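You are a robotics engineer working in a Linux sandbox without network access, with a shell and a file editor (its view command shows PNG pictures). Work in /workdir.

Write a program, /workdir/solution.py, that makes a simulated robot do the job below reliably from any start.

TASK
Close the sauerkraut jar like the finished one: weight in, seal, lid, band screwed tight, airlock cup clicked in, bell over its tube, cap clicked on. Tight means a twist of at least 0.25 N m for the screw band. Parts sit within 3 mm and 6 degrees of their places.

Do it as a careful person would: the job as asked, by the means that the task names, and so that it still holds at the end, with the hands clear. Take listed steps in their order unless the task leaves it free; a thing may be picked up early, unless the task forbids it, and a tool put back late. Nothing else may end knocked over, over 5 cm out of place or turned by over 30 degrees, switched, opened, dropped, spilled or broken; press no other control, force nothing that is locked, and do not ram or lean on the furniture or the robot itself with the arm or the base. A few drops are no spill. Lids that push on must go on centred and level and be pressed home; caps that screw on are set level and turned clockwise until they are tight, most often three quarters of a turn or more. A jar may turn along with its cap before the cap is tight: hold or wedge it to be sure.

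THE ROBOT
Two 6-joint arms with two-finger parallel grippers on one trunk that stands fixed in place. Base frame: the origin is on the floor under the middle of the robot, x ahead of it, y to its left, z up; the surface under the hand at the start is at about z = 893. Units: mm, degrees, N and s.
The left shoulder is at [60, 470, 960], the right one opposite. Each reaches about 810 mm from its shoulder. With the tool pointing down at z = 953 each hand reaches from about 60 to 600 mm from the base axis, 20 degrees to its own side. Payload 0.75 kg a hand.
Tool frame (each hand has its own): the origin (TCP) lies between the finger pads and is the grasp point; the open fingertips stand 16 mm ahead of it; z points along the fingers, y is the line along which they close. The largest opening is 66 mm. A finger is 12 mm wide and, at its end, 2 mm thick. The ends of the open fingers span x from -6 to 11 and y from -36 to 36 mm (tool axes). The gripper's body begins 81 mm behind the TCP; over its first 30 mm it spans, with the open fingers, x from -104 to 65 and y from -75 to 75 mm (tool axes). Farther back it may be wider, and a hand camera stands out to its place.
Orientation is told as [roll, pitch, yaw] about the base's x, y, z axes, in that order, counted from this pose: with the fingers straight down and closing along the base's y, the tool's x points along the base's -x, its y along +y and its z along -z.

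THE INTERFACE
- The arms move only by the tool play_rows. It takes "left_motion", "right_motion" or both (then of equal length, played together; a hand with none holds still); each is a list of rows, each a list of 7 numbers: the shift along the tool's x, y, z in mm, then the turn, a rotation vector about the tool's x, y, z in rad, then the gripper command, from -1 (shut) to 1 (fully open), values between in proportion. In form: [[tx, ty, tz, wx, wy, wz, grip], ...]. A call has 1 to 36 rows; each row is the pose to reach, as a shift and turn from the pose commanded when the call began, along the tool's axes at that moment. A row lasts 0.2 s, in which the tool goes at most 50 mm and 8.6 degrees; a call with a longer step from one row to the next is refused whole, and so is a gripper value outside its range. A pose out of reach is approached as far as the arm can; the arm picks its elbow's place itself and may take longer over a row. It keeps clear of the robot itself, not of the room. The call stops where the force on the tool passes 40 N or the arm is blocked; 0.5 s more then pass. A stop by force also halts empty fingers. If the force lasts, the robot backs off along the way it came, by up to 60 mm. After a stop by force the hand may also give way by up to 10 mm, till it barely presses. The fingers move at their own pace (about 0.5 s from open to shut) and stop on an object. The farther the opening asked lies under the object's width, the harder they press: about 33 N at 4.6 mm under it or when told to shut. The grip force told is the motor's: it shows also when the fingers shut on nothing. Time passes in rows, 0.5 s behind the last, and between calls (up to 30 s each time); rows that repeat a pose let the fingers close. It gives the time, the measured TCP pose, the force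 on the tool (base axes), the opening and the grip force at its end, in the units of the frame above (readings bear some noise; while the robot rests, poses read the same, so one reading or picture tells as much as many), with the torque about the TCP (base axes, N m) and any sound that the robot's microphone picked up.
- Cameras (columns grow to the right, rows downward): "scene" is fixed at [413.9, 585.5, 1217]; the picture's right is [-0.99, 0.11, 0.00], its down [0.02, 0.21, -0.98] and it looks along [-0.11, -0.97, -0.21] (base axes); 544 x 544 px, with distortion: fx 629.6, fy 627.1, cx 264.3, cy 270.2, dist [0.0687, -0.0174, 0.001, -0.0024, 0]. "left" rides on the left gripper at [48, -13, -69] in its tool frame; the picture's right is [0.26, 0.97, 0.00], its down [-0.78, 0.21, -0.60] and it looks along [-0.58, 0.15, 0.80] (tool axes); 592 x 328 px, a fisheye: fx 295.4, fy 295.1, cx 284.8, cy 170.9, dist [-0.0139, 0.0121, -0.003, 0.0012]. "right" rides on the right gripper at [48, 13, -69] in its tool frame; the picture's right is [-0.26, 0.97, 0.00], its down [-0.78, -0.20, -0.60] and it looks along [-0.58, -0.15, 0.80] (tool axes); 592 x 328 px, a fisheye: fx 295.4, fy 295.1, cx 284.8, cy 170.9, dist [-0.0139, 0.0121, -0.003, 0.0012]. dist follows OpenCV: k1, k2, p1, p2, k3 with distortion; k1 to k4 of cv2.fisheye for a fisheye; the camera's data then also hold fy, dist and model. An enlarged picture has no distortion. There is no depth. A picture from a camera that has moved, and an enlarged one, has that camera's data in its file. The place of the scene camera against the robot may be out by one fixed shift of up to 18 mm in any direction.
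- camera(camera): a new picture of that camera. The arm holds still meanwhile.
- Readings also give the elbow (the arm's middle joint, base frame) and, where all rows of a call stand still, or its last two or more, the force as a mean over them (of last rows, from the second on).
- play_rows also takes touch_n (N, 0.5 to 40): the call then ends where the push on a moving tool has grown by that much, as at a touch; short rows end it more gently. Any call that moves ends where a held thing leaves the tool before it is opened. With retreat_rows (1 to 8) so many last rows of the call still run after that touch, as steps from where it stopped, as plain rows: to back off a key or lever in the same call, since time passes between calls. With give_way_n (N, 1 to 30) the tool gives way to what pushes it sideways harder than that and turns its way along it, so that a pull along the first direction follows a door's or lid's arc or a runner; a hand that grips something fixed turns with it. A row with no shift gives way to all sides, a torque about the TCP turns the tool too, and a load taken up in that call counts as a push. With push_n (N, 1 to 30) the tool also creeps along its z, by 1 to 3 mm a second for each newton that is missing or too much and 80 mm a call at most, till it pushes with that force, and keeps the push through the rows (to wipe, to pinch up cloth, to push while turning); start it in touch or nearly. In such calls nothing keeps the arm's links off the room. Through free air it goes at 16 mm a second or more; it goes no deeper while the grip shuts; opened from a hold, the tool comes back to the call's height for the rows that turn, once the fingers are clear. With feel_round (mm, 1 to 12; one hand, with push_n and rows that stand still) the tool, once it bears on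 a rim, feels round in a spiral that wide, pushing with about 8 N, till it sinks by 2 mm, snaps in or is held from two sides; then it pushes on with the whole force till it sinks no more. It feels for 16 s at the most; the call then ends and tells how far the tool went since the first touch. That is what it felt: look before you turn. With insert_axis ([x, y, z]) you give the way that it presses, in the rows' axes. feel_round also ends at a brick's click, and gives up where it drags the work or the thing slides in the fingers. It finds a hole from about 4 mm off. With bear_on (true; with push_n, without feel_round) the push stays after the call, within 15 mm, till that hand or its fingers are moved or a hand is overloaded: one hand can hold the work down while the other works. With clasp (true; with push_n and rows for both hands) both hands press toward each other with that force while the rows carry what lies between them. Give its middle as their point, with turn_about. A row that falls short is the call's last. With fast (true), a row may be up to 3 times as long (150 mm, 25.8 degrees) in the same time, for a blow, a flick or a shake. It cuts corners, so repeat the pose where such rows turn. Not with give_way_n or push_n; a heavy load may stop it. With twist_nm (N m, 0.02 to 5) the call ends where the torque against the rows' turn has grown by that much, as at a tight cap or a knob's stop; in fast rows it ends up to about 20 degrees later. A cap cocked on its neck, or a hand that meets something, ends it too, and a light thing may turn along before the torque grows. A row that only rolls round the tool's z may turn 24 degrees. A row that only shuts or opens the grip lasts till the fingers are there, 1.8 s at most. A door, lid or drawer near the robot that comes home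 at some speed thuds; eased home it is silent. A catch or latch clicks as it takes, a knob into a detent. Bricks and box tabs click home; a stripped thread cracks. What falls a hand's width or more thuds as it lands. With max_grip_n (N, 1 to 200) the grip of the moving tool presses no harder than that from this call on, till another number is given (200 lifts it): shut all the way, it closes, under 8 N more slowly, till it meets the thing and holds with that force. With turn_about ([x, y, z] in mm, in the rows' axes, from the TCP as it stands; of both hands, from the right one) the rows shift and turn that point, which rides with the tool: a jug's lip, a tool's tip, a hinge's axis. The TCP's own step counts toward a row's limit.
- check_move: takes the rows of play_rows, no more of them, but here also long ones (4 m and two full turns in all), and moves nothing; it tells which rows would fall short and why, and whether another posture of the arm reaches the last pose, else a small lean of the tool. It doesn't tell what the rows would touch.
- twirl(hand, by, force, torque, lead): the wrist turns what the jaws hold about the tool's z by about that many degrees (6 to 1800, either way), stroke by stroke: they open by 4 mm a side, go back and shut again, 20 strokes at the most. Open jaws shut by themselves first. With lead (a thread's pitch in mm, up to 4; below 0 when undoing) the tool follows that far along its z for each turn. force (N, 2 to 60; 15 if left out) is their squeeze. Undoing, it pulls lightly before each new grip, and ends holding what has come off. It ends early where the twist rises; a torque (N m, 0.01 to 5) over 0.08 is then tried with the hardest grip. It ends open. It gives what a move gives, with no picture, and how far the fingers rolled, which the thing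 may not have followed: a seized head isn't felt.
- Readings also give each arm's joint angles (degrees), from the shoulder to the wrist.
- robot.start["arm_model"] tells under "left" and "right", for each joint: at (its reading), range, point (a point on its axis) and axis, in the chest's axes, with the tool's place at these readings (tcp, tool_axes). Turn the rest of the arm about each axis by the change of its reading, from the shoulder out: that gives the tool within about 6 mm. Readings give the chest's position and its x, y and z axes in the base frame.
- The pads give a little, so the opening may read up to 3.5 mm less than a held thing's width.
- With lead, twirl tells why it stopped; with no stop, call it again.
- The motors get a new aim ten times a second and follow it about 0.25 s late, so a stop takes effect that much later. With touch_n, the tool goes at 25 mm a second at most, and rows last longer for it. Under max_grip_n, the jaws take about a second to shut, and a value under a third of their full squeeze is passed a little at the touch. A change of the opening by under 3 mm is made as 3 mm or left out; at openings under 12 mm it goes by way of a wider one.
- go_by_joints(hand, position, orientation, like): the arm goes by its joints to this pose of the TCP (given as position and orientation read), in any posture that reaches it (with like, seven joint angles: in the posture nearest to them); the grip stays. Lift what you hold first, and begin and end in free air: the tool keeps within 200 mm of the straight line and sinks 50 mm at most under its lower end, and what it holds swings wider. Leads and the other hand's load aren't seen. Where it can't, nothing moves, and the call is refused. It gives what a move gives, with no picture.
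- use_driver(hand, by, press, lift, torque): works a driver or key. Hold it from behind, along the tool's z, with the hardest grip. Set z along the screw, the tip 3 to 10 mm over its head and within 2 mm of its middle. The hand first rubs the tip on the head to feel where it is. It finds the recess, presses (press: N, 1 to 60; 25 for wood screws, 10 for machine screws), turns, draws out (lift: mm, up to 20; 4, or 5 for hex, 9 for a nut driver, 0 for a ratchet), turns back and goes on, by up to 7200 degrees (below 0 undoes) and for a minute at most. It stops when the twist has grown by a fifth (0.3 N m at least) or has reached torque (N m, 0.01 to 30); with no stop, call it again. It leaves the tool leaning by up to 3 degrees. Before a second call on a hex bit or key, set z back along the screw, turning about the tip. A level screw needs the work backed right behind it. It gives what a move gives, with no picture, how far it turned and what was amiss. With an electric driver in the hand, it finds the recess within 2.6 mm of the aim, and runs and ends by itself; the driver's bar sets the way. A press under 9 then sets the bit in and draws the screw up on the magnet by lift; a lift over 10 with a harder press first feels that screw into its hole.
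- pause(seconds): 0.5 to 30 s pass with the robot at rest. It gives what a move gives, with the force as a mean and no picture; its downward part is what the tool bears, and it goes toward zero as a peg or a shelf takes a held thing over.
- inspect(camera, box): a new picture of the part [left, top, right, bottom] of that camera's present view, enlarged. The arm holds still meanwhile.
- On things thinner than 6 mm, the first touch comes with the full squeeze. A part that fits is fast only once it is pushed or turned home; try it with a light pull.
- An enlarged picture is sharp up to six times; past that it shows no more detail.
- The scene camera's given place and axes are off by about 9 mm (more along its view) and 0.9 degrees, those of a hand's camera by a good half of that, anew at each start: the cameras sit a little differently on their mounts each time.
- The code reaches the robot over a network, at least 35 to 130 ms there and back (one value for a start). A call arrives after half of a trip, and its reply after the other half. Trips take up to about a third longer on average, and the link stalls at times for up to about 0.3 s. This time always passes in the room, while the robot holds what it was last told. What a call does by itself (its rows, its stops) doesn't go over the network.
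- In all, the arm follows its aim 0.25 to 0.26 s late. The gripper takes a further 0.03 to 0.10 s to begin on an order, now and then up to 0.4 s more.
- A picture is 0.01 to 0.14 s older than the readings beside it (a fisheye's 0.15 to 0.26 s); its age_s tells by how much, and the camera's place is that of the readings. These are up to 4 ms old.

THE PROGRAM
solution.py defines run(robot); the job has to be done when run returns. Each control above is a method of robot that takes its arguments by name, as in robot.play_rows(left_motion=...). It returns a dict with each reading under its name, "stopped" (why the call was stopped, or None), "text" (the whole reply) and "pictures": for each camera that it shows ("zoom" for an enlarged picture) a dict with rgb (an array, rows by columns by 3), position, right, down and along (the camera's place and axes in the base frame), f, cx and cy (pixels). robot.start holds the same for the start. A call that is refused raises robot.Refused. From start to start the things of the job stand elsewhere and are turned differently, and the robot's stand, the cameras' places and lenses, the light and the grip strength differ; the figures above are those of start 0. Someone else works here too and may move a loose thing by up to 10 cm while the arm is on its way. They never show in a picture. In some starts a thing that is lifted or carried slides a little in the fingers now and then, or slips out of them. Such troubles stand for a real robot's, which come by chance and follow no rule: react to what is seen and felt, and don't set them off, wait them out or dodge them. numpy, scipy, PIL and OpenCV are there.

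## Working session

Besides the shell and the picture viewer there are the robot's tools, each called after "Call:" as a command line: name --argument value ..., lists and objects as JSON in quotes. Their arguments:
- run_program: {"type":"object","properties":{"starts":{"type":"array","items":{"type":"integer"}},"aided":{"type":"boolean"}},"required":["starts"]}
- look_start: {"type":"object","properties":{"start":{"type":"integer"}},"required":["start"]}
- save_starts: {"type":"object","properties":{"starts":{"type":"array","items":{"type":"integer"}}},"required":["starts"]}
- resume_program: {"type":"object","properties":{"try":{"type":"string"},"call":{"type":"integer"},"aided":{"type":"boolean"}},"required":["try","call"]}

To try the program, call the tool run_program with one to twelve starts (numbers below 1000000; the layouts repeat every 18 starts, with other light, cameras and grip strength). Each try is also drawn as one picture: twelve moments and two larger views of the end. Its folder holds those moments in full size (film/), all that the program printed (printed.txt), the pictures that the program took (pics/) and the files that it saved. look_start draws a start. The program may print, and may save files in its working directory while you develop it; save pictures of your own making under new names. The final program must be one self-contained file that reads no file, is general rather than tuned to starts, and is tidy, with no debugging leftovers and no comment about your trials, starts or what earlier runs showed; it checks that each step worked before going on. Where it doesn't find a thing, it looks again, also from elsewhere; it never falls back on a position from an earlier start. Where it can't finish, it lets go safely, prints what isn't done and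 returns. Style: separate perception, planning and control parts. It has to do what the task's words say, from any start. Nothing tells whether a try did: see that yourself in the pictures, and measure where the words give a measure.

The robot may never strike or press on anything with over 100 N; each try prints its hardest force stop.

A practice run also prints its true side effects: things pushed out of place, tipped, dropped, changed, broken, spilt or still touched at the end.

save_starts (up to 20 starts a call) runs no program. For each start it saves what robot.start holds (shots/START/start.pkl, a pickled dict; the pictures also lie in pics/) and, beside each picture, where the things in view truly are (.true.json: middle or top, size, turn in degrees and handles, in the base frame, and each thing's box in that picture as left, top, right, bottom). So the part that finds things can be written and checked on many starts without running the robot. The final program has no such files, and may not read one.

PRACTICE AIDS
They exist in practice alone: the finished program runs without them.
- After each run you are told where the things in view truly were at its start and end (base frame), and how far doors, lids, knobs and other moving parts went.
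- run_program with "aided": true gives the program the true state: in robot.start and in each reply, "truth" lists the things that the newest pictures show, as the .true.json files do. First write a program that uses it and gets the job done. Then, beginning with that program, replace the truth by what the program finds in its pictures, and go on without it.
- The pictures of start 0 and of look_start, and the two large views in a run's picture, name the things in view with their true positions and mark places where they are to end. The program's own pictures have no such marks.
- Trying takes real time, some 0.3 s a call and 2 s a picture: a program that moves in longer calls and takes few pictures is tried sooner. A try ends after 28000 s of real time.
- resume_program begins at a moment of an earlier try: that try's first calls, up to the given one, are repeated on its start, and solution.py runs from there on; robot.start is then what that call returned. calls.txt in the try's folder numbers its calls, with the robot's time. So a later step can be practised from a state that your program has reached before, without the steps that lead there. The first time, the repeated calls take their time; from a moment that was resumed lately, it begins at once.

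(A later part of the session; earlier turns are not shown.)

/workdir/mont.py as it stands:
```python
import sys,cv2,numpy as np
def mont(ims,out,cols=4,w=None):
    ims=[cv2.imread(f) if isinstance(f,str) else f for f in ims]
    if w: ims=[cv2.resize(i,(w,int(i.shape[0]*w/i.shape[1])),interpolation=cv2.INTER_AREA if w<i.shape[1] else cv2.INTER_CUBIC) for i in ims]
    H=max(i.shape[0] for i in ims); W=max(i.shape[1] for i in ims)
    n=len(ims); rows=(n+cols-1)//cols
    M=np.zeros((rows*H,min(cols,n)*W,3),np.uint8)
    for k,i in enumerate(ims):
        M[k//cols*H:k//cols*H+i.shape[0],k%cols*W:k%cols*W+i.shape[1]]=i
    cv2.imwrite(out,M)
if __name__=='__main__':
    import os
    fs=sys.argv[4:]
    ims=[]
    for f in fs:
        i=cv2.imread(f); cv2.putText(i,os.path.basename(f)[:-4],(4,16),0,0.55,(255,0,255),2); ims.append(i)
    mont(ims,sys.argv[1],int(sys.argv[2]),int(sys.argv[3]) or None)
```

Call:
run_program --starts '[132,133,134,135,136,137,138,139]' --aided true

```text
start 132: the program ran to its end; ended at 785 s after 471 calls; force stops 0; side effects: none; picture: runs/068_start132/film.png
truly, at the start (base frame, mm): sauerkraut jar middle [457.0, -93.0, 955.0], turned -146.0 degrees; pickle weight middle [366.0, -14.0, 906.0], turned -95.0 degrees; jar seal middle [487.0, -275.0, 898.0], turned -126.0 degrees; airlock lid middle [349.0, -204.0, 904.0], turned -128.0 degrees; airlock bell middle [384.0, -320.0, 908.0], turned 141.0 degrees; screw band middle [671.0, -5.0, 902.0], turned -95.0 degrees; airlock cup middle [439.0, 18.0, 910.0], turned -171.0 degrees; dust cap middle [503.0, -178.0, 899.0], turned -180.0 degrees; waffle iron lid middle [470.0, -448.0, 982.0], turned to -0.0 degrees (shut 0.0, open 100.0); waffle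 iron middle [470.0, -465.0, 929.0], turned -180.0 degrees; finished kraut jar middle [620.0, -130.0, 992.0], turned -135.0 degrees; airlock stand middle [532.0, 10.0, 903.0], turned -180.0 degrees; batter jug middle [634.0, -259.0, 943.0], turned 110.0 degrees
truly, at the end (base frame, mm): sauerkraut jar middle [413.0, -109.0, 955.0], turned -143.0 degrees; pickle weight middle [411.0, -109.0, 996.0], turned -72.0 degrees; jar seal middle [413.0, -109.0, 1016.0], turned 3.0 degrees; airlock lid middle [413.0, -109.0, 1026.0], turned -93.0 degrees; airlock bell middle [414.0, -108.0, 1061.0], turned -124.0 degrees; screw band middle [413.0, -109.0, 1016.0], turned 127.0 degrees; airlock cup middle [413.0, -109.0, 1055.0], turned -173.0 degrees; dust cap middle [413.0, -109.0, 1084.0], turned 149.0 degrees; waffle iron lid middle [470.0, -448.0, 982.0], turned to -0.0 degrees (shut 0.0, open 100.0); waffle iron middle [470.0, -465.0, 929.0], turned -180.0 degrees; waffle iron dial middle [528.0, -362.0, 929.0], turned to 0.0 degrees (shut 0.0, open 90.0)
truly, parts that move: waffle iron lid turns from 0 (shut) to 100 (open) degrees: -0 at the start, -0 to -0 on the way, -0 at the end; waffle iron dial turns from 0 (shut) to 90 (open) degrees: 0 at the start, 0 to 0 on the way, 0 at the end; top baking drawer slides from 0 (shut) to 392 (open) mm: 0 at the start, 0 to 0 on the way, 0 at the end; vacuum pump knob slides from 0 (shut) to 26 (open) mm: -0 at the start, -0 to -0 on the way, -0 at the end; vacuum canister lid turns from 0 (shut) to 102 (open) degrees: -0 at the start, -0 to -0 on the way, -0 at the end; coffee mill crank turns from 0 (shut) to 360 (open) degrees: -0 at the start, -0 to -0 on the way, -0 at the end; vacuum release button slides from 0 (shut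) to 3 (open) mm: -0 at the start, -0 to -0 on the way, -0 at the end; second baking drawer slides from 0 (shut) to 392 (open) mm: 0 at the start, 0 to 0 on the way, 0 at the end
undone []

start 133: the program ran to its end; ended at 712 s after 436 calls; force stops 0; side effects: none; picture: runs/068_start133/film.png
truly, at the start (base frame, mm): sauerkraut jar middle [474.0, 109.0, 955.0], turned -125.0 degrees; pickle weight middle [647.0, 173.0, 906.0], turned 37.0 degrees; jar seal middle [366.0, 128.0, 898.0], turned 177.0 degrees; airlock lid middle [335.0, 11.0, 904.0], turned -176.0 degrees; airlock bell middle [319.0, 210.0, 908.0], turned 29.0 degrees; screw band middle [443.0, 210.0, 902.0], turned -95.0 degrees; airlock cup middle [535.0, 252.0, 910.0], turned -112.0 degrees; dust cap middle [426.0, 20.0, 899.0], turned -178.0 degrees; waffle iron lid middle [470.0, -248.0, 982.0], turned to -0.0 degrees (shut 0.0, open 100.0); waffle iron middle [470.0, -265.0, 929.0], turned -180.0 degrees; airlock stand middle [532.0, 210.0, 903.0], turned 180.0 degrees; vacuum pump knob middle [700.0, -340.0, 1099.0], slid to -0.0 (shut 0.0, open 26.0); vacuum canister lid middle [700.0, -333.0, 1042.0], turned to -0.0 degrees (shut 0.0, open 102.0); waffle iron dial middle [528.0, -162.0, 929.0], turned to 0.0 degrees (shut 0.0, open 90.0)
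truly, at the end (base frame, mm): sauerkraut jar middle [446.0, 128.0, 955.0], turned -125.0 degrees; pickle weight middle [445.0, 129.0, 996.0], turned 30.0 degrees; jar seal middle [445.0, 128.0, 1016.0], turned -172.0 degrees; airlock lid middle [445.0, 128.0, 1026.0], turned -155.0 degrees; airlock bell middle [444.0, 129.0, 1061.0], turned 32.0 degrees; screw band middle [446.0, 128.0, 1016.0], turned 102.0 degrees; airlock cup middle [445.0, 128.0, 1055.0], turned 98.0 degrees; dust cap middle [445.0, 128.0, 1084.0], turned 132.0 degrees; waffle iron lid middle [470.0, -248.0, 982.0], turned to -0.0 degrees (shut 0.0, open 100.0); waffle iron middle [470.0, -265.0, 929.0], turned -180.0 degrees; airlock stand middle [532.0, 210.0, 903.0], turned 180.0 degrees
truly, parts that move: waffle iron lid turns from 0 (shut) to 100 (open) degrees: -0 at the start, -0 to -0 on the way, -0 at the end; vacuum pump knob slides from 0 (shut) to 26 (open) mm: -0 at the start, -0 to -0 on the way, -0 at the end; vacuum canister lid turns from 0 (shut) to 102 (open) degrees: -0 at the start, -0 to -0 on the way, -0 at the end; waffle iron dial turns from 0 (shut) to 90 (open) degrees: 0 at the start, 0 to 0 on the way, 0 at the end; top baking drawer slides from 0 (shut) to 392 (open) mm: 0 at the start, 0 to 0 on the way, 0 at the end; coffee mill crank turns from 0 (shut) to 360 (open) degrees: -0 at the start, -0 to -0 on the way, -0 at the end; vacuum release button slides from 0 (shut) to 3 (open) mm: -0 at the start, -0 to -0 on the way, -0 at the end; second baking drawer slides from 0 (shut) to 392 (open) mm: 0 at the start, 0 to 0 on the way, 0 at the end
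undone []

start 134: the program ran to its end; ended at 978 s after 553 calls; force stops 0; side effects: none; picture: runs/068_start134/film.png
truly, at the start (base frame, mm): sauerkraut jar middle [462.0, 98.0, 955.0], turned -111.0 degrees; pickle weight middle [331.0, 27.0, 906.0], turned 158.0 degrees; jar seal middle [444.0, -102.0, 898.0], turned -26.0 degrees; airlock lid middle [331.0, 162.0, 904.0], turned -12.0 degrees; airlock bell middle [348.0, 222.0, 908.0], turned -174.0 degrees; screw band middle [438.0, 212.0, 902.0], turned -171.0 degrees; airlock cup middle [599.0, 170.0, 910.0], turned -178.0 degrees; dust cap middle [681.0, 175.0, 899.0], turned -132.0 degrees; waffle iron lid middle [470.0, -248.0, 982.0], turned to -0.0 degrees (shut 0.0, open 100.0); airlock stand middle [532.0, 210.0, 903.0], turned -180.0 degrees; waffle iron middle [470.0, -265.0, 929.0], turned -180.0 degrees; finished kraut jar middle [620.0, 70.0, 992.0], turned -135.0 degrees; vacuum pump knob middle [700.0, -340.0, 1099.0], slid to -0.0 (shut 0.0, open 26.0); vacuum canister lid middle [700.0, -333.0, 1042.0], turned to -0.0 degrees (shut 0.0, open 102.0); waffle iron dial middle [528.0, -162.0, 929.0], turned to 0.0 degrees (shut 0.0, open 90.0)
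truly, at the end (base frame, mm): sauerkraut jar middle [422.0, 114.0, 955.0], turned -110.0 degrees; pickle weight middle [421.0, 115.0, 996.0], turned 121.0 degrees; airlock lid middle [421.0, 114.0, 1026.0], turned 21.0 degrees; airlock bell middle [420.0, 115.0, 1061.0], turned -179.0 degrees; screw band middle [422.0, 114.0, 1016.0], turned -5.0 degrees; airlock cup middle [421.0, 114.0, 1055.0], turned 103.0 degrees; dust cap middle [421.0, 114.0, 1084.0], turned -148.0 degrees; waffle iron lid middle [470.0, -248.0, 982.0], turned to -0.0 degrees (shut 0.0, open 100.0); waffle iron middle [470.0, -265.0, 929.0], turned -180.0 degrees; airlock stand middle [532.0, 210.0, 903.0], turned -180.0 degrees
truly, parts that move: waffle iron lid turns from 0 (shut) to 100 (open) degrees: -0 at the start, -0 to -0 on the way, -0 at the end; vacuum pump knob slides from 0 (shut) to 26 (open) mm: -0 at the start, -0 to -0 on the way, -0 at the end; vacuum canister lid turns from 0 (shut) to 102 (open) degrees: -0 at the start, -0 to -0 on the way, -0 at the end; waffle iron dial turns from 0 (shut) to 90 (open) degrees: 0 at the start, 0 to 0 on the way, 0 at the end; top baking drawer slides from 0 (shut) to 392 (open) mm: 0 at the start, 0 to 0 on the way, 0 at the end; coffee mill crank turns from 0 (shut) to 360 (open) degrees: -0 at the start, -0 to -0 on the way, -0 at the end; vacuum release button slides from 0 (shut) to 3 (open) mm: -0 at the start, -0 to -0 on the way, -0 at the end; second baking drawer slides from 0 (shut) to 392 (open) mm: 0 at the start, 0 to 0 on the way, 0 at the end
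undone []

start 135: the program ran to its end; ended at 819 s after 503 calls; force stops 0; side effects: none; picture: runs/068_start135/film.png
truly, at the start (base frame, mm): sauerkraut jar middle [468.0, 99.0, 955.0], turned -130.0 degrees; pickle weight middle [340.0, 225.0, 906.0], turned 132.0 degrees; jar seal middle [413.0, -94.0, 898.0], turned -167.0 degrees; airlock lid middle [361.0, 27.0, 904.0], turned 37.0 degrees; airlock bell middle [327.0, -95.0, 908.0], turned 168.0 degrees; screw band middle [434.0, 218.0, 902.0], turned 137.0 degrees; airlock cup middle [652.0, 174.0, 910.0], turned -31.0 degrees; dust cap middle [458.0, 9.0, 899.0], turned -173.0 degrees; waffle iron lid middle [470.0, -248.0, 982.0], turned to -0.0 degrees (shut 0.0, open 100.0); airlock stand middle [532.0, 210.0, 903.0], turned -180.0 degrees; waffle iron middle [470.0, -265.0, 929.0], turned -180.0 degrees; waffle iron dial middle [528.0, -162.0, 929.0], turned to 0.0 degrees (shut 0.0, open 90.0); finished kraut jar middle [620.0, 70.0, 992.0], turned -135.0 degrees; batter jug middle [634.0, -59.0, 943.0], turned 110.0 degrees
truly, at the end (base frame, mm): sauerkraut jar middle [414.0, 103.0, 955.0], turned -135.0 degrees; pickle weight middle [414.0, 105.0, 996.0], turned 125.0 degrees; jar seal middle [414.0, 102.0, 1016.0], turned -165.0 degrees; airlock lid middle [415.0, 102.0, 1026.0], turned -15.0 degrees; airlock bell middle [327.0, -95.0, 908.0], turned 168.0 degrees; screw band middle [434.0, 218.0, 902.0], turned 137.0 degrees; airlock cup middle [652.0, 174.0, 910.0], turned -31.0 degrees; dust cap middle [458.0, 9.0, 899.0], turned -173.0 degrees; waffle iron lid middle [470.0, -248.0, 982.0], turned to -0.0 degrees (shut 0.0, open 100.0); waffle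 iron middle [470.0, -265.0, 929.0], turned -180.0 degrees; airlock stand middle [532.0, 210.0, 903.0], turned -180.0 degrees; waffle iron dial middle [528.0, -162.0, 929.0], turned to 0.0 degrees (shut 0.0, open 90.0)
truly, parts that move: waffle iron lid turns from 0 (shut) to 100 (open) degrees: -0 at the start, -0 to -0 on the way, -0 at the end; waffle iron dial turns from 0 (shut) to 90 (open) degrees: 0 at the start, 0 to 0 on the way, 0 at the end; top baking drawer slides from 0 (shut) to 392 (open) mm: 0 at the start, 0 to 0 on the way, 0 at the end; vacuum pump knob slides from 0 (shut) to 26 (open) mm: -0 at the start, -0 to -0 on the way, -0 at the end; vacuum canister lid turns from 0 (shut) to 102 (open) degrees: -0 at the start, -0 to -0 on the way, -0 at the end; vacuum release button slides from 0 (shut) to 3 (open) mm: -0 at the start, -0 to -0 on the way, -0 at the end; coffee mill crank turns from 0 (shut) to 360 (open) degrees: -0 at the start, -0 to -0 on the way, -0 at the end
undone ['lid on', 'band screwed tight', 'cup clicked in', 'bell over the tube', 'cap clicked on']

start 136: the program ran to its end; ended at 810 s after 483 calls; force stops 0; side effects: none; picture: runs/068_start136/film.png
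truly, at the start (base frame, mm): sauerkraut jar middle [380.0, 34.0, 955.0], turned -81.0 degrees; pickle weight middle [312.0, 118.0, 906.0], turned -121.0 degrees; jar seal middle [495.0, -176.0, 898.0], turned 155.0 degrees; airlock lid middle [617.0, 68.0, 904.0], turned -172.0 degrees; airlock bell middle [333.0, -102.0, 908.0], turned -73.0 degrees; screw band middle [497.0, -29.0, 902.0], turned 111.0 degrees; airlock cup middle [400.0, 126.0, 910.0], turned 97.0 degrees; dust cap middle [594.0, 140.0, 899.0], turned 171.0 degrees; waffle iron lid middle [470.0, -349.0, 982.0], turned to -0.0 degrees (shut 0.0, open 100.0); waffle iron dial middle [528.0, -263.0, 929.0], turned to 0.0 degrees (shut 0.0, open 90.0); waffle iron middle [470.0, -366.0, 929.0], turned 180.0 degrees; airlock stand middle [532.0, 110.0, 903.0], turned 180.0 degrees; finished kraut jar middle [620.0, -30.0, 992.0], turned -135.0 degrees; batter jug middle [634.0, -159.0, 943.0], turned 110.0 degrees
truly, at the end (base frame, mm): sauerkraut jar middle [340.0, 44.0, 955.0], turned -73.0 degrees; pickle weight middle [339.0, 45.0, 996.0], turned -111.0 degrees; jar seal middle [340.0, 44.0, 1016.0], turned -167.0 degrees; airlock lid middle [339.0, 44.0, 1026.0], turned 169.0 degrees; airlock bell middle [340.0, 43.0, 1061.0], turned -35.0 degrees; screw band middle [340.0, 44.0, 1016.0], turned -110.0 degrees; airlock cup middle [339.0, 44.0, 1055.0], turned 84.0 degrees; dust cap middle [339.0, 44.0, 1084.0], turned 116.0 degrees; waffle iron lid middle [470.0, -349.0, 982.0], turned to -0.0 degrees (shut 0.0, open 100.0); waffle iron middle [470.0, -366.0, 929.0], turned 180.0 degrees; waffle iron dial middle [528.0, -263.0, 929.0], turned to 0.0 degrees (shut 0.0, open 90.0)
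truly, parts that move: waffle iron lid turns from 0 (shut) to 100 (open) degrees: -0 at the start, -0 to -0 on the way, -0 at the end; waffle iron dial turns from 0 (shut) to 90 (open) degrees: 0 at the start, 0 to 0 on the way, 0 at the end; top baking drawer slides from 0 (shut) to 392 (open) mm: 0 at the start, 0 to 0 on the way, 0 at the end; vacuum pump knob slides from 0 (shut) to 26 (open) mm: -0 at the start, -0 to -0 on the way, -0 at the end; vacuum canister lid turns from 0 (shut) to 102 (open) degrees: -0 at the start, -0 to -0 on the way, -0 at the end; coffee mill crank turns from 0 (shut) to 360 (open) degrees: -0 at the start, -0 to -0 on the way, -0 at the end; vacuum release button slides from 0 (shut) to 3 (open) mm: -0 at the start, -0 to -0 on the way, -0 at the end
undone []

start 137: the program ran to its end; ended at 904 s after 448 calls; force stops 0; side effects: none; picture: runs/068_start137/film.png
truly, at the start (base frame, mm): sauerkraut jar middle [437.0, 88.0, 955.0], turned -8.0 degrees; pickle weight middle [341.0, 231.0, 906.0], turned 122.0 degrees; jar seal middle [364.0, -12.0, 898.0], turned -28.0 degrees; airlock lid middle [330.0, 134.0, 904.0], turned -137.0 degrees; airlock bell middle [348.0, -117.0, 908.0], turned 21.0 degrees; screw band middle [453.0, 215.0, 902.0], turned 162.0 degrees; airlock cup middle [542.0, 168.0, 910.0], turned 97.0 degrees; dust cap middle [448.0, 5.0, 899.0], turned -176.0 degrees; waffle iron lid middle [470.0, -249.0, 982.0], turned to -0.0 degrees (shut 0.0, open 100.0); airlock stand middle [532.0, 210.0, 903.0], turned 180.0 degrees; waffle iron dial middle [528.0, -163.0, 929.0], turned to 0.0 degrees (shut 0.0, open 90.0); waffle iron middle [470.0, -266.0, 929.0], turned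 180.0 degrees; finished kraut jar middle [620.0, 70.0, 992.0], turned -135.0 degrees; batter jug middle [634.0, -59.0, 943.0], turned 110.0 degrees
truly, at the end (base frame, mm): sauerkraut jar middle [425.0, 106.0, 955.0], turned -6.0 degrees; pickle weight middle [426.0, 105.0, 996.0], turned 122.0 degrees; jar seal middle [425.0, 105.0, 1016.0], turned -4.0 degrees; airlock lid middle [424.0, 105.0, 1026.0], turned -114.0 degrees; airlock bell middle [348.0, -117.0, 908.0], turned 21.0 degrees; screw band middle [425.0, 106.0, 1022.0], turned 166.0 degrees; airlock cup middle [542.0, 168.0, 910.0], turned 97.0 degrees; dust cap middle [448.0, 5.0, 899.0], turned -176.0 degrees; waffle iron lid middle [470.0, -249.0, 982.0], turned to -0.0 degrees (shut 0.0, open 100.0); waffle iron middle [470.0, -266.0, 929.0], turned 180.0 degrees; airlock stand middle [532.0, 210.0, 903.0], turned 180.0 degrees; waffle iron dial middle [528.0, -163.0, 929.0], turned to 0.0 degrees (shut 0.0, open 90.0)
truly, parts that move: waffle iron lid turns from 0 (shut) to 100 (open) degrees: -0 at the start, -0 to -0 on the way, -0 at the end; waffle iron dial turns from 0 (shut) to 90 (open) degrees: 0 at the start, 0 to 0 on the way, 0 at the end; top baking drawer slides from 0 (shut) to 392 (open) mm: 0 at the start, 0 to 0 on the way, 0 at the end; vacuum pump knob slides from 0 (shut) to 26 (open) mm: -0 at the start, -0 to -0 on the way, -0 at the end; vacuum canister lid turns from 0 (shut) to 102 (open) degrees: -0 at the start, -0 to -0 on the way, -0 at the end; vacuum release button slides from 0 (shut) to 3 (open) mm: -0 at the start, -0 to -0 on the way, -0 at the end; coffee mill crank turns from 0 (shut) to 360 (open) degrees: -0 at the start, -0 to -0 on the way, -0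 at the end; second baking drawer slides from 0 (shut) to 392 (open) mm: 0 at the start, 0 to 0 on the way, 0 at the end
undone ['band screwed tight', 'cup clicked in', 'bell over the tube', 'cap clicked on']

start 138: the program ran to its end; ended at 826 s after 500 calls; force stops 0; side effects: none; picture: runs/068_start138/film.png
truly, at the start (base frame, mm): sauerkraut jar middle [446.0, 12.0, 955.0], turned 82.0 degrees; pickle weight middle [355.0, 102.0, 906.0], turned -177.0 degrees; jar seal middle [348.0, -53.0, 898.0], turned 174.0 degrees; airlock lid middle [461.0, -153.0, 904.0], turned -159.0 degrees; airlock bell middle [363.0, -187.0, 908.0], turned 40.0 degrees; screw band middle [450.0, 129.0, 902.0], turned 78.0 degrees; airlock cup middle [535.0, 35.0, 910.0], turned -5.0 degrees; dust cap middle [458.0, -70.0, 899.0], turned 149.0 degrees; waffle iron lid middle [470.0, -349.0, 982.0], turned to -0.0 degrees (shut 0.0, open 100.0); waffle iron dial middle [528.0, -263.0, 929.0], turned to 0.0 degrees (shut 0.0, open 90.0); waffle iron middle [470.0, -366.0, 929.0], turned 180.0 degrees; airlock stand middle [532.0, 110.0, 903.0], turned 180.0 degrees; finished kraut jar middle [620.0, -30.0, 992.0], turned -135.0 degrees; batter jug middle [634.0, -159.0, 943.0], turned 110.0 degrees
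truly, at the end (base frame, mm): sauerkraut jar middle [369.0, 75.0, 955.0], turned 76.0 degrees; pickle weight middle [368.0, 75.0, 996.0], turned -157.0 degrees; airlock lid middle [369.0, 75.0, 1026.0], turned -84.0 degrees; airlock bell middle [370.0, 76.0, 1061.0], turned 101.0 degrees; screw band middle [369.0, 75.0, 1016.0], turned -90.0 degrees; airlock cup middle [369.0, 75.0, 1055.0], turned 111.0 degrees; dust cap middle [369.0, 75.0, 1084.0], turned 133.0 degrees; waffle iron lid middle [470.0, -349.0, 982.0], turned to -0.0 degrees (shut 0.0, open 100.0); waffle iron middle [470.0, -366.0, 929.0], turned 180.0 degrees; waffle iron dial middle [528.0, -263.0, 929.0], turned to 0.0 degrees (shut 0.0, open 90.0)
truly, parts that move: waffle iron lid turns from 0 (shut) to 100 (open) degrees: -0 at the start, -0 to -0 on the way, -0 at the end; waffle iron dial turns from 0 (shut) to 90 (open) degrees: 0 at the start, 0 to 0 on the way, 0 at the end; top baking drawer slides from 0 (shut) to 392 (open) mm: 0 at the start, 0 to 0 on the way, 0 at the end; vacuum pump knob slides from 0 (shut) to 26 (open) mm: -0 at the start, -0 to -0 on the way, -0 at the end; vacuum canister lid turns from 0 (shut) to 102 (open) degrees: -0 at the start, -0 to -0 on the way, -0 at the end; coffee mill crank turns from 0 (shut) to 360 (open) degrees: -0 at the start, -0 to -0 on the way, -0 at the end; vacuum release button slides from 0 (shut) to 3 (open) mm: -0 at the start, -0 to -0 on the way, -0 at the end
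undone []

start 139: the program ran to its end; ended at 763 s after 478 calls; force stops 0; side effects: none; picture: runs/068_start139/film.png
truly, at the start (base frame, mm): sauerkraut jar middle [428.0, 112.0, 955.0], turned 109.0 degrees; pickle weight middle [493.0, -53.0, 906.0], turned -89.0 degrees; jar seal middle [387.0, -97.0, 898.0], turned 34.0 degrees; airlock lid middle [319.0, 87.0, 904.0], turned -44.0 degrees; airlock bell middle [343.0, -27.0, 908.0], turned -2.0 degrees; screw band middle [455.0, 212.0, 902.0], turned -168.0 degrees; airlock cup middle [630.0, 168.0, 910.0], turned -3.0 degrees; dust cap middle [517.0, 16.0, 899.0], turned 13.0 degrees; waffle iron lid middle [470.0, -248.0, 982.0], turned to -0.0 degrees (shut 0.0, open 100.0); airlock stand middle [532.0, 210.0, 903.0], turned -180.0 degrees; waffle iron dial middle [528.0, -162.0, 929.0], turned to 0.0 degrees (shut 0.0, open 90.0); waffle iron middle [470.0, -265.0, 929.0], turned -180.0 degrees; finished kraut jar middle [620.0, 70.0, 992.0], turned -135.0 degrees; batter jug middle [634.0, -59.0, 943.0], turned 110.0 degrees
truly, at the end (base frame, mm): sauerkraut jar middle [429.0, 114.0, 955.0], turned 102.0 degrees; pickle weight middle [428.0, 115.0, 996.0], turned -96.0 degrees; jar seal middle [428.0, 114.0, 1016.0], turned 35.0 degrees; airlock lid middle [429.0, 114.0, 1026.0], turned -50.0 degrees; airlock bell middle [430.0, 112.0, 1061.0], turned 19.0 degrees; screw band middle [429.0, 114.0, 1016.0], turned -9.0 degrees; airlock cup middle [429.0, 114.0, 1055.0], turned -178.0 degrees; dust cap middle [429.0, 114.0, 1084.0], turned -29.0 degrees; waffle iron lid middle [470.0, -248.0, 982.0], turned to -0.0 degrees (shut 0.0, open 100.0); waffle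 iron middle [470.0, -265.0, 929.0], turned -180.0 degrees; airlock stand middle [532.0, 210.0, 903.0], turned -180.0 degrees
truly, parts that move: waffle iron lid turns from 0 (shut) to 100 (open) degrees: -0 at the start, -0 to -0 on the way, -0 at the end; waffle iron dial turns from 0 (shut) to 90 (open) degrees: 0 at the start, 0 to 0 on the way, 0 at the end; top baking drawer slides from 0 (shut) to 392 (open) mm: 0 at the start, 0 to 0 on the way, 0 at the end; vacuum pump knob slides from 0 (shut) to 26 (open) mm: -0 at the start, -0 to -0 on the way, -0 at the end; vacuum canister lid turns from 0 (shut) to 102 (open) degrees: -0 at the start, -0 to -0 on the way, -0 at the end; vacuum release button slides from 0 (shut) to 3 (open) mm: -0 at the start, -0 to -0 on the way, -0 at the end; coffee mill crank turns from 0 (shut) to 360 (open) degrees: -0 at the start, -0 to -0 on the way, -0 at the end
undone []
```

```bash
cd /workdir; for d in runs/068_*; do echo "== $d"; grep "PRINT\|Trace\|EVENT.*\(thud\|force\|block\|left the\)" $d/out.txt | cut -c1-140; awk '/UNDONE/{f=1} f&&/TRUE/{printf "%s ", $3; for(i=4;i<=NF&&$i!="z";i++) printf "%s",$i " "; } END{print ""}' $d/out.txt; done
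```

```text
== runs/068_start132
weight [-2. 0.] seal [0. 0.] lid [0. 0.] band [0. 0.] cup [0. 0.] bell [1. 1.] cap [0. 0.] 
== runs/068_start133
weight [-1. 1.] seal [-1. 0.] lid [-1. 0.] band [0. 0.] cup [-1. 0.] bell [-2. 1.] cap [-1. 0.] 
== runs/068_start134
[90] PRINT weight in: the weight is not where it was
[160] EVENT play_rows [] stopped in row 1 (left hand): the held thing left the tool; the commanded pose is now the measured one
[162] PRINT seal on: the seal slipped out of the fingers
[230] PRINT seal on: the seal does not go down
[397] EVENT play_rows [] stopped in row 5 (left hand): the held thing left the tool; the commanded pose is now the measured one
[399] PRINT cup clicked in: the cup slipped out of the fingers
weight [-1. 1.] seal [0. 0.] lid [-1. 0.] band [0. 0.] cup [-1. 0.] bell [-2. 1.] cap [-1. 0.] 
== runs/068_start135
[200] PRINT seal on: the seal does not go down
[282] PRINT lid on: the lid does not go down
[303] PRINT lid on: the lid does not go down
[329] PRINT lid on: the lid does not go down
[355] PRINT lid on: the lid does not go down
[378] PRINT lid on: the lid does not go down
[399] PRINT lid on: the lid does not go down
[425] PRINT lid on: the lid does not go down
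[451] PRINT lid on: the lid does not go down
[477] PRINT lid on: the lid does not go down
[502] PRINT lid on: the lid does not go down
weight [0. 2.] seal [ 0. -1.] lid [ 1. -1.] 
== runs/068_start136
[149] PRINT seal on: the seal is not where it was
weight [-1. 1.] seal [0. 0.] lid [-1. 0.] band [0. 0.] cup [-1. 0.] bell [ 0. -1.] cap [-1. 0.] 
== runs/068_start137
[285] PRINT band screwed tight: the jar is not where it was
[303] PRINT band screwed tight: the jar is not where it was
[321] PRINT band screwed tight: the jar is not where it was
[339] PRINT band screwed tight: the jar is not where it was
[357] PRINT band screwed tight: the jar is not where it was
[375] PRINT band screwed tight: the jar is not where it was
[393] PRINT band screwed tight: the jar is not where it was
[411] PRINT band screwed tight: the jar is not where it was
[429] PRINT band screwed tight: the jar is not where it was
[447] PRINT band screwed tight: the jar is not where it was
weight [ 1. -1.] seal [ 0. -1.] lid [-1. -1.] band [0. 0.] 
== runs/068_start138
[315] EVENT play_rows [] stopped in row 6 (right hand): the held thing left the tool; the commanded pose is now the measured one
[317] PRINT cup clicked in: the cup slipped out of the fingers
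[426] PRINT cap clicked on: the cap is not where it was
weight [-1. 0.] seal [0. 0.] lid [0. 0.] band [0. 0.] cup [0. 0.] bell [1. 1.] cap [0. 0.] 
== runs/068_start139
weight [-1. 1.] seal [-1. 0.] lid [0. 0.] band [0. 0.] cup [0. 0.] bell [ 1. -2.] cap [0. 0.] 
```

```bash
cd /workdir; cp cand_064.py solution.py; awk '/CHECKPOINT 2/{f=1} f' runs/068_start135/out.txt | grep -v "aim \|load \|ERR\|TIME" | cut -c1-150 | head -62
```

```text
[126] CHECKPOINT 2 126
[126]   TRUE weight [0. 2.] z [ 90. 116.] tilt 0 yaw 130.0
[126] moving jar left 84.0 [-53.34   3.26  -0.16] 6.0
[131] neck 54.1 28.3 [0.01 0.1  0.64]
[139] grasp seal 10.32 left 30.0
[157] grip 0.5 8.3 20.0
[170] lined up seal [-0.12  0.06  1.33]
[173] lowered seal 124.0 [-0.26  0.53  1.16] 0.58
[178] seat seal [ 0.13 -0.01  5.44] 0.7 1.0 0.99 216
[178] pressing left 12.0
[191] press 4 [-0.22 -0.17] [0.03 0.02] [3.4, -3.9, 4.3]
[192] press 8 [-0.56  0.17] [0.07 0.01] [-5.6, 5.3, -0.7]
[193] press 12 [-1.14  1.36] [ 0.15 -0.08] [3.1, -3.8, 10.3]
[194] press 16 [-1.02  1.24] [ 0.2  -0.14] [-1.5, 0.5, 13.0]
[195] press 20 [-0.15  0.57] [ 0.2  -0.16] [-5.2, 4.9, 13.0]
[200] seat seal [ 0.15 -0.41  3.24] 1.85 0.99 0.97 236
[200] PRINT seal on: the seal does not go down
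[203] seat seal [ 0.19 -0.23  3.16] 2.46 0.99 0.99 277
[203] pressing left 12.0
[216] press 4 [-0.    0.44] [ 0.   -0.06] [-0.3, 1.2, 0.8]
[217] press 8 [0.12 0.57] [-0.01 -0.1 ] [4.2, -3.1, 12.8]
[218] press 12 [0.16 0.59] [-0.02 -0.14] [3.6, -2.9, 13.6]
[219] press 16 [0.02 0.44] [-0.02 -0.16] [-2.7, 2.9, 14.1]
[220] press 20 [0.08 0.38] [-0.02 -0.18] [6.4, -3.6, 24.0]
[225] seat seal [ 0.19 -0.11  1.83] 0.11 1.0 0.96 238
[225] CHECKPOINT 3 225
[225]   TRUE seal [ 0. -1.] z [118. 128.] tilt 0 yaw -164.0
[225] grasp lid 6.9 left 18.0
[239] grip 0.82 20.5 17.3
[253] lined up lid [0.57 0.2  0.71]
[256] lowered lid 123.33 [0.71 0.27 0.08] 0.22
[261] seat lid [0.31 0.1  1.97] 0.17 0.86 0.91 103
[261] pressing left 12.0
[273] press 4 [-0.99  1.08] [ 0.12 -0.14] [-6.2, 5.9, -2.4]
[274] press 8 [-0.65  0.54] [ 0.18 -0.18] [-2.1, 1.7, 7.3]
[275] press 12 [-0.43  0.62] [ 0.2  -0.22] [-6.7, 6.5, 8.7]
[276] press 16 [ 1.21 -0.21] [ 0.14 -0.21] [0.3, -0.8, 19.1]
[277] press 20 [-0.46  0.7 ] [ 0.16 -0.24] [-8.2, 9.0, 14.8]
[282] seat lid [ 0.33 -0.16  2.75] 0.22 0.98 0.95 106
[282] PRINT lid on: the lid does not go down
[285] seat lid [ 0.67 -0.27  3.15] 0.2 0.87 0.91 172
[285] pressing left 12.0
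[294] press 4 [ 0.42 -0.32] [-0.05  0.04] [5.3, -7.1, 7.0]
[295] press 8 [ 0.33 -0.12] [-0.08  0.05] [7.1, -6.8, 10.4]
[296] press 12 [-0.25  0.55] [-0.06  0.02] [8.0, -9.0, 14.3]
[297] press 16 [-0.35  0.75] [-0.05 -0.02] [3.1, -4.2, 14.8]
[298] press 20 [-0.5   1.09] [-0.03 -0.07] [2.0, -3.1, 18.2]
[303] seat lid [-0.12  0.07  2.65] 0.18 0.97 0.96 167
[303] PRINT lid on: the lid does not go down
[306] seat lid [ 0.54 -0.45  3.27] 0.22 0.91 0.93 173
[306] pressing left 12.0
[320] press 4 [0.06 0.18] [-0.01 -0.02] [7.4, -8.6, 9.0]
[321] press 8 [-0.34  0.62] [ 0.02 -0.07] [2.7, -3.0, 7.2]
[322] press 12 [-0.14  0.48] [ 0.03 -0.1 ] [2.4, -2.4, 11.6]
[323] press 16 [-0.01  0.54] [ 0.03 -0.13] [-2.1, 3.9, 12.7]
[324] press 20 [0.07 0.35] [ 0.03 -0.15] [5.9, -5.2, 23.9]
[329] seat lid [-0.17 -0.05  4.  ] 0.19 0.98 0.96 168
[329] PRINT lid on: the lid does not go down
[332] seat lid [-0.12  0.1   3.91] 0.2 0.92 0.94 211
[332] pressing left 12.0
[346] press 4 [ 0.1  -0.54] [-0.01  0.07] [5.2, -5.1, 4.3]
[347] press 8 [-0.14 -0.1 ] [-0.    0.08] [3.9, -3.6, 6.8]
```

```bash
cd /workdir && awk '/CHECKPOINT 4/{f=1} f' runs/068_start137/out.txt | grep -v "load \|TIME" | cut -c1-170 | head -34; ls runs/068_start137/ov | awk -F_ '$1>270 && $1<305' | tr '\n' ' '
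```

```text
[245] CHECKPOINT 4 245
[245]   ERR jar [-2.35  1.74 -0.1 ] [0. 0. 1.] tilt 0
[245]   TRUE lid [ 0. -2.] z [122. 144.] tilt 0 yaw -115.0
[245] grasp band 3.6 left 12.0
[248] aim band [0.64 0.29 0.44] tilt 0.07 sup 0.89 0.9 299 [0.08 0.06 0.14]
[250] aim band [0.03 0.39 0.35] tilt 0.11 sup 0.86 0.89 346 [0.06 0.05 0.1 ]
[254] grip 0.69 60.9 24.3
[258] aim jar [-0.18  0.44 -0.4 ] tilt 0.61 sup 0.58 0.63 97 [0.23 0.15 0.42]
[262] aim jar [ 0.38 -0.42 -0.43] tilt 1.32 sup 0.67 0.63 215 [0.06 0.05 0.15]
[268] lined up band [-0.42  0.33 -0.21]
[274] lowered band 119.93 [1.29 0.97 0.82] 0.25
[279] seat band [0.24 0.52 6.95] 0.09 0.89 0.93 241
[279] screwing 19.15 left 90.0
[283] aim jar [ 6.9   1.43 19.19] tilt 1.84 sup 0.75 0.48 169 [0.22 0.11 0.2 ]
[284] aim jar [ 7.56  1.12 19.2 ] tilt 1.55 sup 0.74 0.51 99 [0.49 0.25 0.44]
[285] presence jar 0.15
[285] PRINT band screwed tight: the jar is not where it was
[294] examine left jar [422.5  117.5  948.41] [423.56 110.31 893.29] [-0. -0.  1.] 0.84 0.73 97
[296] aim jar [-0.27 -0.07  0.59] tilt 0.72 sup 0.92 0.73 249 [0.04 0.05 0.18]
[297] seat band [ 0.24 -0.18  5.11] 0.73 0.94 0.95 312
[297] screwing 19.31 left 90.0
[301] aim jar [ 7.32  0.27 18.5 ] tilt 1.86 sup 0.75 0.49 172 [0.22 0.1  0.19]
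[302] aim jar [ 7.25  0.34 18.32] tilt 1.6 sup 0.71 0.53 99 [0.49 0.23 0.41]
[303] presence jar 0.16
[303] PRINT band screwed tight: the jar is not where it was
[312] examine left jar [422.5  117.5  948.37] [423.53 110.44 893.33] [-0.01 -0.    1.  ] 0.88 0.76 97
[314] aim jar [ 1.01 -0.44  0.83] tilt 0.72 sup 0.89 0.72 248 [0.04 0.05 0.18]
[315] seat band [-0.65  0.53  3.79] 0.62 0.91 0.92 310
[315] screwing 19.8 left 90.0
[319] aim jar [ 6.59  0.84 18.36] tilt 1.85 sup 0.76 0.49 172 [0.22 0.1  0.19]
[320] aim jar [ 6.96  0.73 18.33] tilt 1.64 sup 0.71 0.52 99 [0.48 0.23 0.4 ]
[321] presence jar 0.16
[321] PRINT band screwed tight: the jar is not where it was
[330] examine left jar [422.5  117.5  948.33] [423.52 110.18 893.25] [-0. -0.  1.] 0.87 0.74 97
274_held.jpg 279_band.jpg 283_jar.jpg 284_jar.jpg 294_jar.jpg 296_jar.jpg 297_band.jpg 301_jar.jpg 302_jar.jpg 
```

```bash
cd /workdir && python3 mont.py v/m137.png 4 400 runs/068_start137/ov/{283_jar,284_jar}.jpg $(ls runs/068_start135/ov/{280,281,282,302,303}*.jpg 2>/dev/null); grep "aim jar\|ERR jar\|mount" runs/068_start135/out.txt | sed -n 1,26p | cut -c1-120; grep "mount\|sight right\|ERR" runs/068_start137/out.txt | head -34 | cut -c1-120
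```

```text
[24] mount left [ 7.16  1.29 -3.15] 0.97
[57] mount right [11.88  2.01 -6.78] 0.92
[92]   ERR jar [-2.5   0.22  0.63] [0. 0. 1.] tilt 0
[110] aim jar [-0.3   0.55  0.95] tilt 0.16 sup 0.74 0.77 220 [0.1  0.04 0.15]
[114] aim jar [0.22 0.1  0.16] tilt 0.1 sup 0.8 0.78 187 [0.05 0.04 0.13]
[126]   ERR jar [-2.16  0.24  0.21] [0. 0. 1.] tilt 0
[128] aim jar [-0.12  1.02 -0.77] tilt 0.44 sup 0.68 0.7 122 [0.16 0.31 0.18]
[139] aim jar [ 0.13 -0.29 -0.54] tilt 0.53 sup 0.83 0.76 126 [0.14 0.36 0.22]
[161] aim jar [-0.1   0.05  1.2 ] tilt 0.13 sup 0.79 0.64 156 [0.1  0.06 0.11]
[165] aim jar [ 0.05  0.26 -0.24] tilt 0.13 sup 0.88 0.62 149 [0.05 0.08 0.09]
[180] aim jar [-0.49 -0.06  0.93] tilt 0.38 sup 0.81 0.83 215 [0.05 0.05 0.12]
[182] aim jar [ 0.29  0.08 -0.97] tilt 0.38 sup 0.81 0.82 297 [0.04 0.04 0.08]
[202] aim jar [-0.16 -0.73 -1.08] tilt 1.22 sup 0.88 0.85 310 [0.04 0.04 0.24]
[205] aim jar [ 0.63  0.47 -0.33] tilt 0.84 sup 0.68 0.73 228 [0.06 0.06 0.13]
[207] aim jar [-0.04  0.16 -0.16] tilt 0.61 sup 0.68 0.67 305 [0.05 0.05 0.1 ]
[225]   ERR jar [-2.55  0.05 -0.42] [0. 0. 1.] tilt 0
[243] aim jar [ 0.56  0.33 -0.3 ] tilt 0.63 sup 0.88 0.73 149 [0.04 0.12 0.18]
[247] aim jar [-0.12 -0.01  0.23] tilt 0.51 sup 0.68 0.69 181 [0.08 0.08 0.27]
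[263] aim jar [ 0.61 -0.58 -0.82] tilt 0.66 sup 0.81 0.76 243 [0.06 0.05 0.18]
[265] aim jar [-0.36  0.47  0.22] tilt 1.03 sup 0.72 0.75 320 [0.04 0.04 0.12]
[284] aim jar [-0.75 -0.69 -0.71] tilt 0.67 sup 0.83 0.9 356 [0.04 0.03 0.32]
[287] aim jar [ 1.98 -0.1  -2.14] tilt 0.5 sup 0.88 0.78 242 [0.06 0.05 0.18]
[289] aim jar [-0.17  0.27 -0.61] tilt 0.62 sup 0.71 0.72 317 [0.05 0.04 0.12]
[305] aim jar [-1.64  0.09  0.2 ] tilt 0.61 sup 0.84 0.9 359 [0.04 0.03 0.32]
[308] aim jar [ 1.39  0.21 -2.15] tilt 0.46 sup 0.86 0.79 250 [0.06 0.05 0.17]
[310] aim jar [ 0.35 -0.11 -1.6 ] tilt 0.54 sup 0.79 0.73 317 [0.05 0.04 0.12]
[25] mount left [-1.11 -1.63  2.62] 0.86
[55] sight right seal [363.49  -7.33 890.77] 0.98 0.96 160 True
[56] sight right cap [443.48   7.28 890.22] 0.59 0.76 92 True
[57] sight right band [449.65 217.8  892.58] 0.92 0.89 121 True
[58] sight right bell [ 343.59 -115.86  891.52] 0.96 0.93 79 True
[59] sight right jar [433.07  85.6  895.03] 0.43 0.55 113 False
[62] sight right cap [442.36   9.86 891.22] 0.53 0.65 98 True
[65] sight right seal [362.34 -11.04 891.24] 1.0 0.99 162 True
[70] sight right bell [ 348.63 -120.55  885.5 ] 1.0 1.0 62 True
[73] sight right seal [362.27 -13.86 893.14] 1.0 0.98 210 True
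[74] sight right cap [447.45   8.09 889.36] 0.65 0.77 99 True
[75] sight right bell [ 348.37 -115.92  892.03] 0.97 0.98 114 True
[76] sight right lid [326.99 134.48 893.77] 0.56 0.59 60 False
[77] sight right jar [433.09  86.7  893.94] 0.43 0.54 168 False
[80] sight right cap [449.19   8.36 893.12] 0.52 0.69 124 True
[81] sight right band [451.67 218.75 893.41] 0.9 0.89 202 True
[82] sight right lid [328.32 134.9  895.95] 0.73 0.84 126 True
[83] sight right jar [434.7   88.96 895.49] 0.46 0.62 207 True
[86]   ERR jar [-1.35  3.95  0.28] [0. 0. 1.] tilt 0
[86]   ERR weight [-2.81  2.42 -0.63] [0. 0. 1.] tilt 0
[86]   ERR seal [-0.48  2.99 -0.69] [0. 0. 1.] tilt 0
[86]   ERR lid [-2.12  2.75 -0.53] [0. 0. 1.] tilt 0
[86]   ERR bell [ 0.47  3.04 -0.19] [0. 0. 1.] tilt 0
[86]   ERR band [-2.83  3.13 -0.07] [0. 0. 1.] tilt 0
[86]   ERR cup [-3.03  4.62 -0.63] [ 0.99  0.14 -0.  ] tilt 90
[86]   ERR cap [-1.09  4.17 -0.7 ] [0. 0. 1.] tilt 0
[86]   ERR stand [-2.86  4.56 -0.13] [0. 0. 1.] tilt 0
[86]   ERR finished jar [-1.74  4.9  -1.11] [0. 0. 1.] tilt 0
[116]   ERR jar [-1.57  3.62  0.75] [0. 0. 1.] tilt 0
[192]   ERR jar [-2.28  2.51  1.05] [0. 0. 1.] tilt 0
[245]   ERR jar [-2.35  1.74 -0.1 ] [0. 0. 1.] tilt 0
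```

View /workdir/v/m137.png

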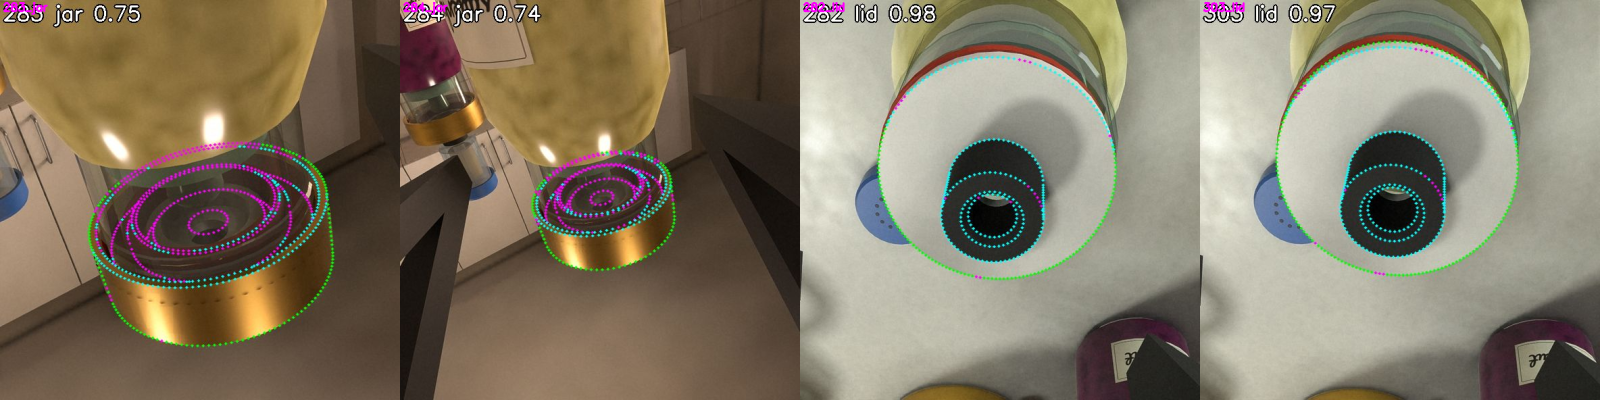

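```bash
cd /workdir && cat lib/logs.py | head -30; grep -n "def cast" -A22 src/c_perception.py; grep -n "def fit_mount" -A42 src/c_perception.py; grep -n "^class Camera" -A34 src/c_perception.py; for d in runs/068_* runs/065_* runs/058_*; do echo -n "$d: "; grep "] mount" $d/out.txt | awk '{printf "%s %s %s | ", $1,$3,$NF}'; echo; done
```

```text
from exp import *
def pic(L,i):
    p=dict(list(L[i][2]['pictures'].values())[0]); p['rgb']=cv2.imdecode(p['jpg'],1); return p
def log(run):
    return pickle.load(open(glob.glob('/workdir/runs/'+run+'*')[0]+'/log.pkl','rb'))
def survey_views(run):
    d=glob.glob('/workdir/runs/'+run+'*')[0]
    J,n,T=pickle.load(open(d+'/ck_1.pkl','rb')); L=log(run); V=[]
    for i in range(1,n+1):
        if L[i][0]=='camera':
            a=J.arms[L[i][1]['camera']=='right']; V.append(a.camera.view(pic(L,i),66,None,WideView))
    return J,V,T,L,n
31:    def cast(self):
32-        """The picture's colour cast, from its bright, nearly grey pixels; None if it has too few."""
33-        pixels = self.smooth[::4, ::4].reshape(-1, 3)
34-        top = pixels.max(1)
35-        grey = pixels[(top > 110) & (top < 248) & (pixels.min(1) > 0.75 * top)]
36-        return np.median(grey / grey.mean(1, keepdims=True), axis=0) if len(grey) > 1500 else None
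37-
38-    def likeness(self, colour):
39-        """Per pixel, from 0 to 1, how well it fits a part's colour."""
40-        if "hsv" not in self.maps:
41-            balanced = np.minimum(self.smooth / (255 * self.white), 0.98 / np.max(self.white))
42-            self.maps["hsv"] = cv2.cvtColor(balanced.astype(np.float32), cv2.COLOR_RGB2HSV)
43-        if colour not in self.maps:
44-            hue, saturation, value = COLOURS[colour]
45-            h, s, v = cv2.split(self.maps["hsv"])
46-            fit = within(s, *saturation, 0.35 * saturation[0] or 0.08) * within(np.minimum(v, 1), *value, 0.08)
47-            if hue:
48-                off_hue = np.abs((h - np.mean(hue) + 180) % 360 - 180) - np.ptp(hue) / 2
49-                glaring = (self.smooth.max(-1) > 246) * within(s, 0.25, 1, 0.1) * within(off_hue, -180, 10, 6)
50-                fit = np.maximum(fit * within(off_hue, -180, 0, 6), 0.7 * glaring)
51-            self.maps[colour] = fit.astype(np.float32)
52-        return self.maps[colour]
53-
432:def fit_mount(shots, mount):
433-    """Where a hand's camera sits, from (view, opening) pairs of its fingertips; also the share of edges found."""
434-    counts = (14, 1, 5, 14)
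435-    runs = np.diff(FINGER_OUTLINE, axis=0)
436-    line = np.concatenate([corner + run * ((np.arange(n) + 0.5) / n)[:, None]
437-                           for corner, run, n in zip(FINGER_OUTLINE, runs, counts)])
438-    tangents = np.concatenate(both_fingers(np.repeat(runs, counts, axis=0), 0))
439-    sides = np.repeat([1, -1], len(line))[:, None]
440-
441-    def outline(view, opening, pose):
442-        view.pose = pose
443-        points = np.concatenate(both_fingers(line, opening))
444-        pixels = view.project(points)
445-        along = unit(view.project(points + 0.01 * tangents) - pixels)
446-        return points, pixels, np.c_[-along[:, 1], along[:, 0]] * sides
447-
448-    def darker_inside(view, pixels, normals, distance):
449-        inner, outer = (np.log(view.sample(view.smooth, pixels + k * normals).max(-1) + 20) for k in (-distance, distance))
450-        return np.clip(outer - inner, -0.6, 0.6) * view.inside(pixels, distance)
451-
452-    shifts = np.mgrid[-18:18.1:1.5, -18:18.1:1.5, -15:16:3].reshape(3, -1).T
453-    score = 0
454-    for view, opening in shots:
455-        points, _, normals = outline(view, opening, mount)
456-        score = score + darker_inside(view, view.project(points - shifts[:, None]), normals, 8).mean(1)
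457-    pose, prior = mount.shifted(shifts[np.argmax(score)]), np.diag(np.r_[6, 6, 6, np.radians([0.4, 0.4, 0.4])] ** -2)
458-    for reach in (14, 10, 6, 4, 3, 3):
459-        rows = []
460-        for view, opening in shots:
461-            points, pixels, normals = outline(view, opening, pose)
462-            offsets, trust, lines = edge_peaks(view, pixels, normals, reach)
463-            offsets, trust = likeliest(offsets, trust * np.clip(darker_inside(view, lines, normals[:, None], 3) / 0.4, 0, 1))
464-            rates = offset_rates(view, points, normals)
465-            rows.append((-np.c_[rates, np.cross(points - pose.p, rates)], offsets, trust))
466-        rates, offsets, trust = (np.concatenate(part) for part in zip(*rows))
467-        change, _ = robust_step(rates, offsets, trust, reach, prior, np.r_[mount.p - pose.p, turn_of(mount.R @ pose.R.T)])
468-        pose = Pose(pose.p + change[:3], turn(change[3:]) @ pose.R)
469-    return pose, float(np.mean((trust > 0.4) & (np.abs(offsets) < 1.5)))
470-
471-
472-class Camera:
473-    """A hand's camera: its lens, its place on the tool, and the errors of the arm that carries it."""
474-
472:class Camera:
473-    """A hand's camera: its lens, its place on the tool, and the errors of the arm that carries it."""
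474-
475-    def __init__(self, start, hand, kinematics):
476-        self.lens, self.kinematics = start["pictures"][hand], kinematics
477-        self.size = np.array(np.shape(self.lens["rgb"])[1::-1])
478-        self.nominal = read_pose(start, hand).inverse() @ camera_pose(self.lens)
479-        self.fitted = self.nominal
480-        self.errors = np.zeros(9)
481-        self.casts, self.mount_support = [], 0.0
482-
483-    @property
484-    def offsets(self):
485-        """What each joint's reading lacks (degrees)."""
486-        return self.errors[:6]
487-
488-    @property
489-    def mount(self):
490-        return self.fitted.turned(turn(np.radians(self.errors[6:])), FINGERTIPS)
491-
492-    def white(self):
493-        return np.median(self.casts, axis=0) if self.casts else 1.0
494-
495-    def pixels(self, tool, points):
496-        """Where points fall in the fisheye picture."""
497-        lens = self.lens
498-        return fisheye_pixels((tool @ self.mount).local(points), lens["f"], (lens["cx"], lens["cy"]), lens["dist"])
499-
500-    def box(self, tool, points):
501-        """A square of the picture, clear of its far sides, that holds as much of these points as it can."""
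502-        pixels = self.pixels(tool, points)
503-        low = np.array([self.size[0] / 2 - 0.72 * self.size[1], 0])
504-        first, last = (np.clip(p, low, self.size - low) for p in (pixels.min(0) - 4, pixels.max(0) + 4))
505-        side = int(np.clip(np.max(last - first), 64, self.size[1]))
506-        corner = np.clip((first + last - side) / 2, low, self.size - low - side).astype(int)
runs/068_start132: [9] left 0.85 | [40] right 0.91 | 
runs/068_start133: [9] left 0.92 | [60] right 0.9 | 
runs/068_start134: [9] left 0.99 | [58] right 0.88 | 
runs/068_start135: [24] left 0.97 | [57] right 0.92 | 
runs/068_start136: [9] left 0.82 | [52] right 0.85 | 
runs/068_start137: [25] left 0.86 | 
runs/068_start138: [9] left 0.83 | [74] right 0.91 | 
runs/068_start139: [9] left 0.9 | [58] right 0.85 | 
runs/065_start128: [9] left 0.83 | [59] right 0.83 | 
runs/065_start129: [9] left 0.88 | [55] right 0.76 | [71] right 0.94 | 
runs/058_start65: [9] left 0.84 | [61] right 0.89 | 
runs/058_start71: [9] left 0.93 | [50] right 0.95 | 
runs/058_start74: [9] left 0.88 | [59] right 0.81 | 
runs/058_start83: [23] left 0.81 | [59] right 0.83 | 
runs/058_start89: [9] left 0.81 | [49] right 0.87 | 
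runs/058_start94: [9] left 0.86 | [57] right 0.92 | 
```

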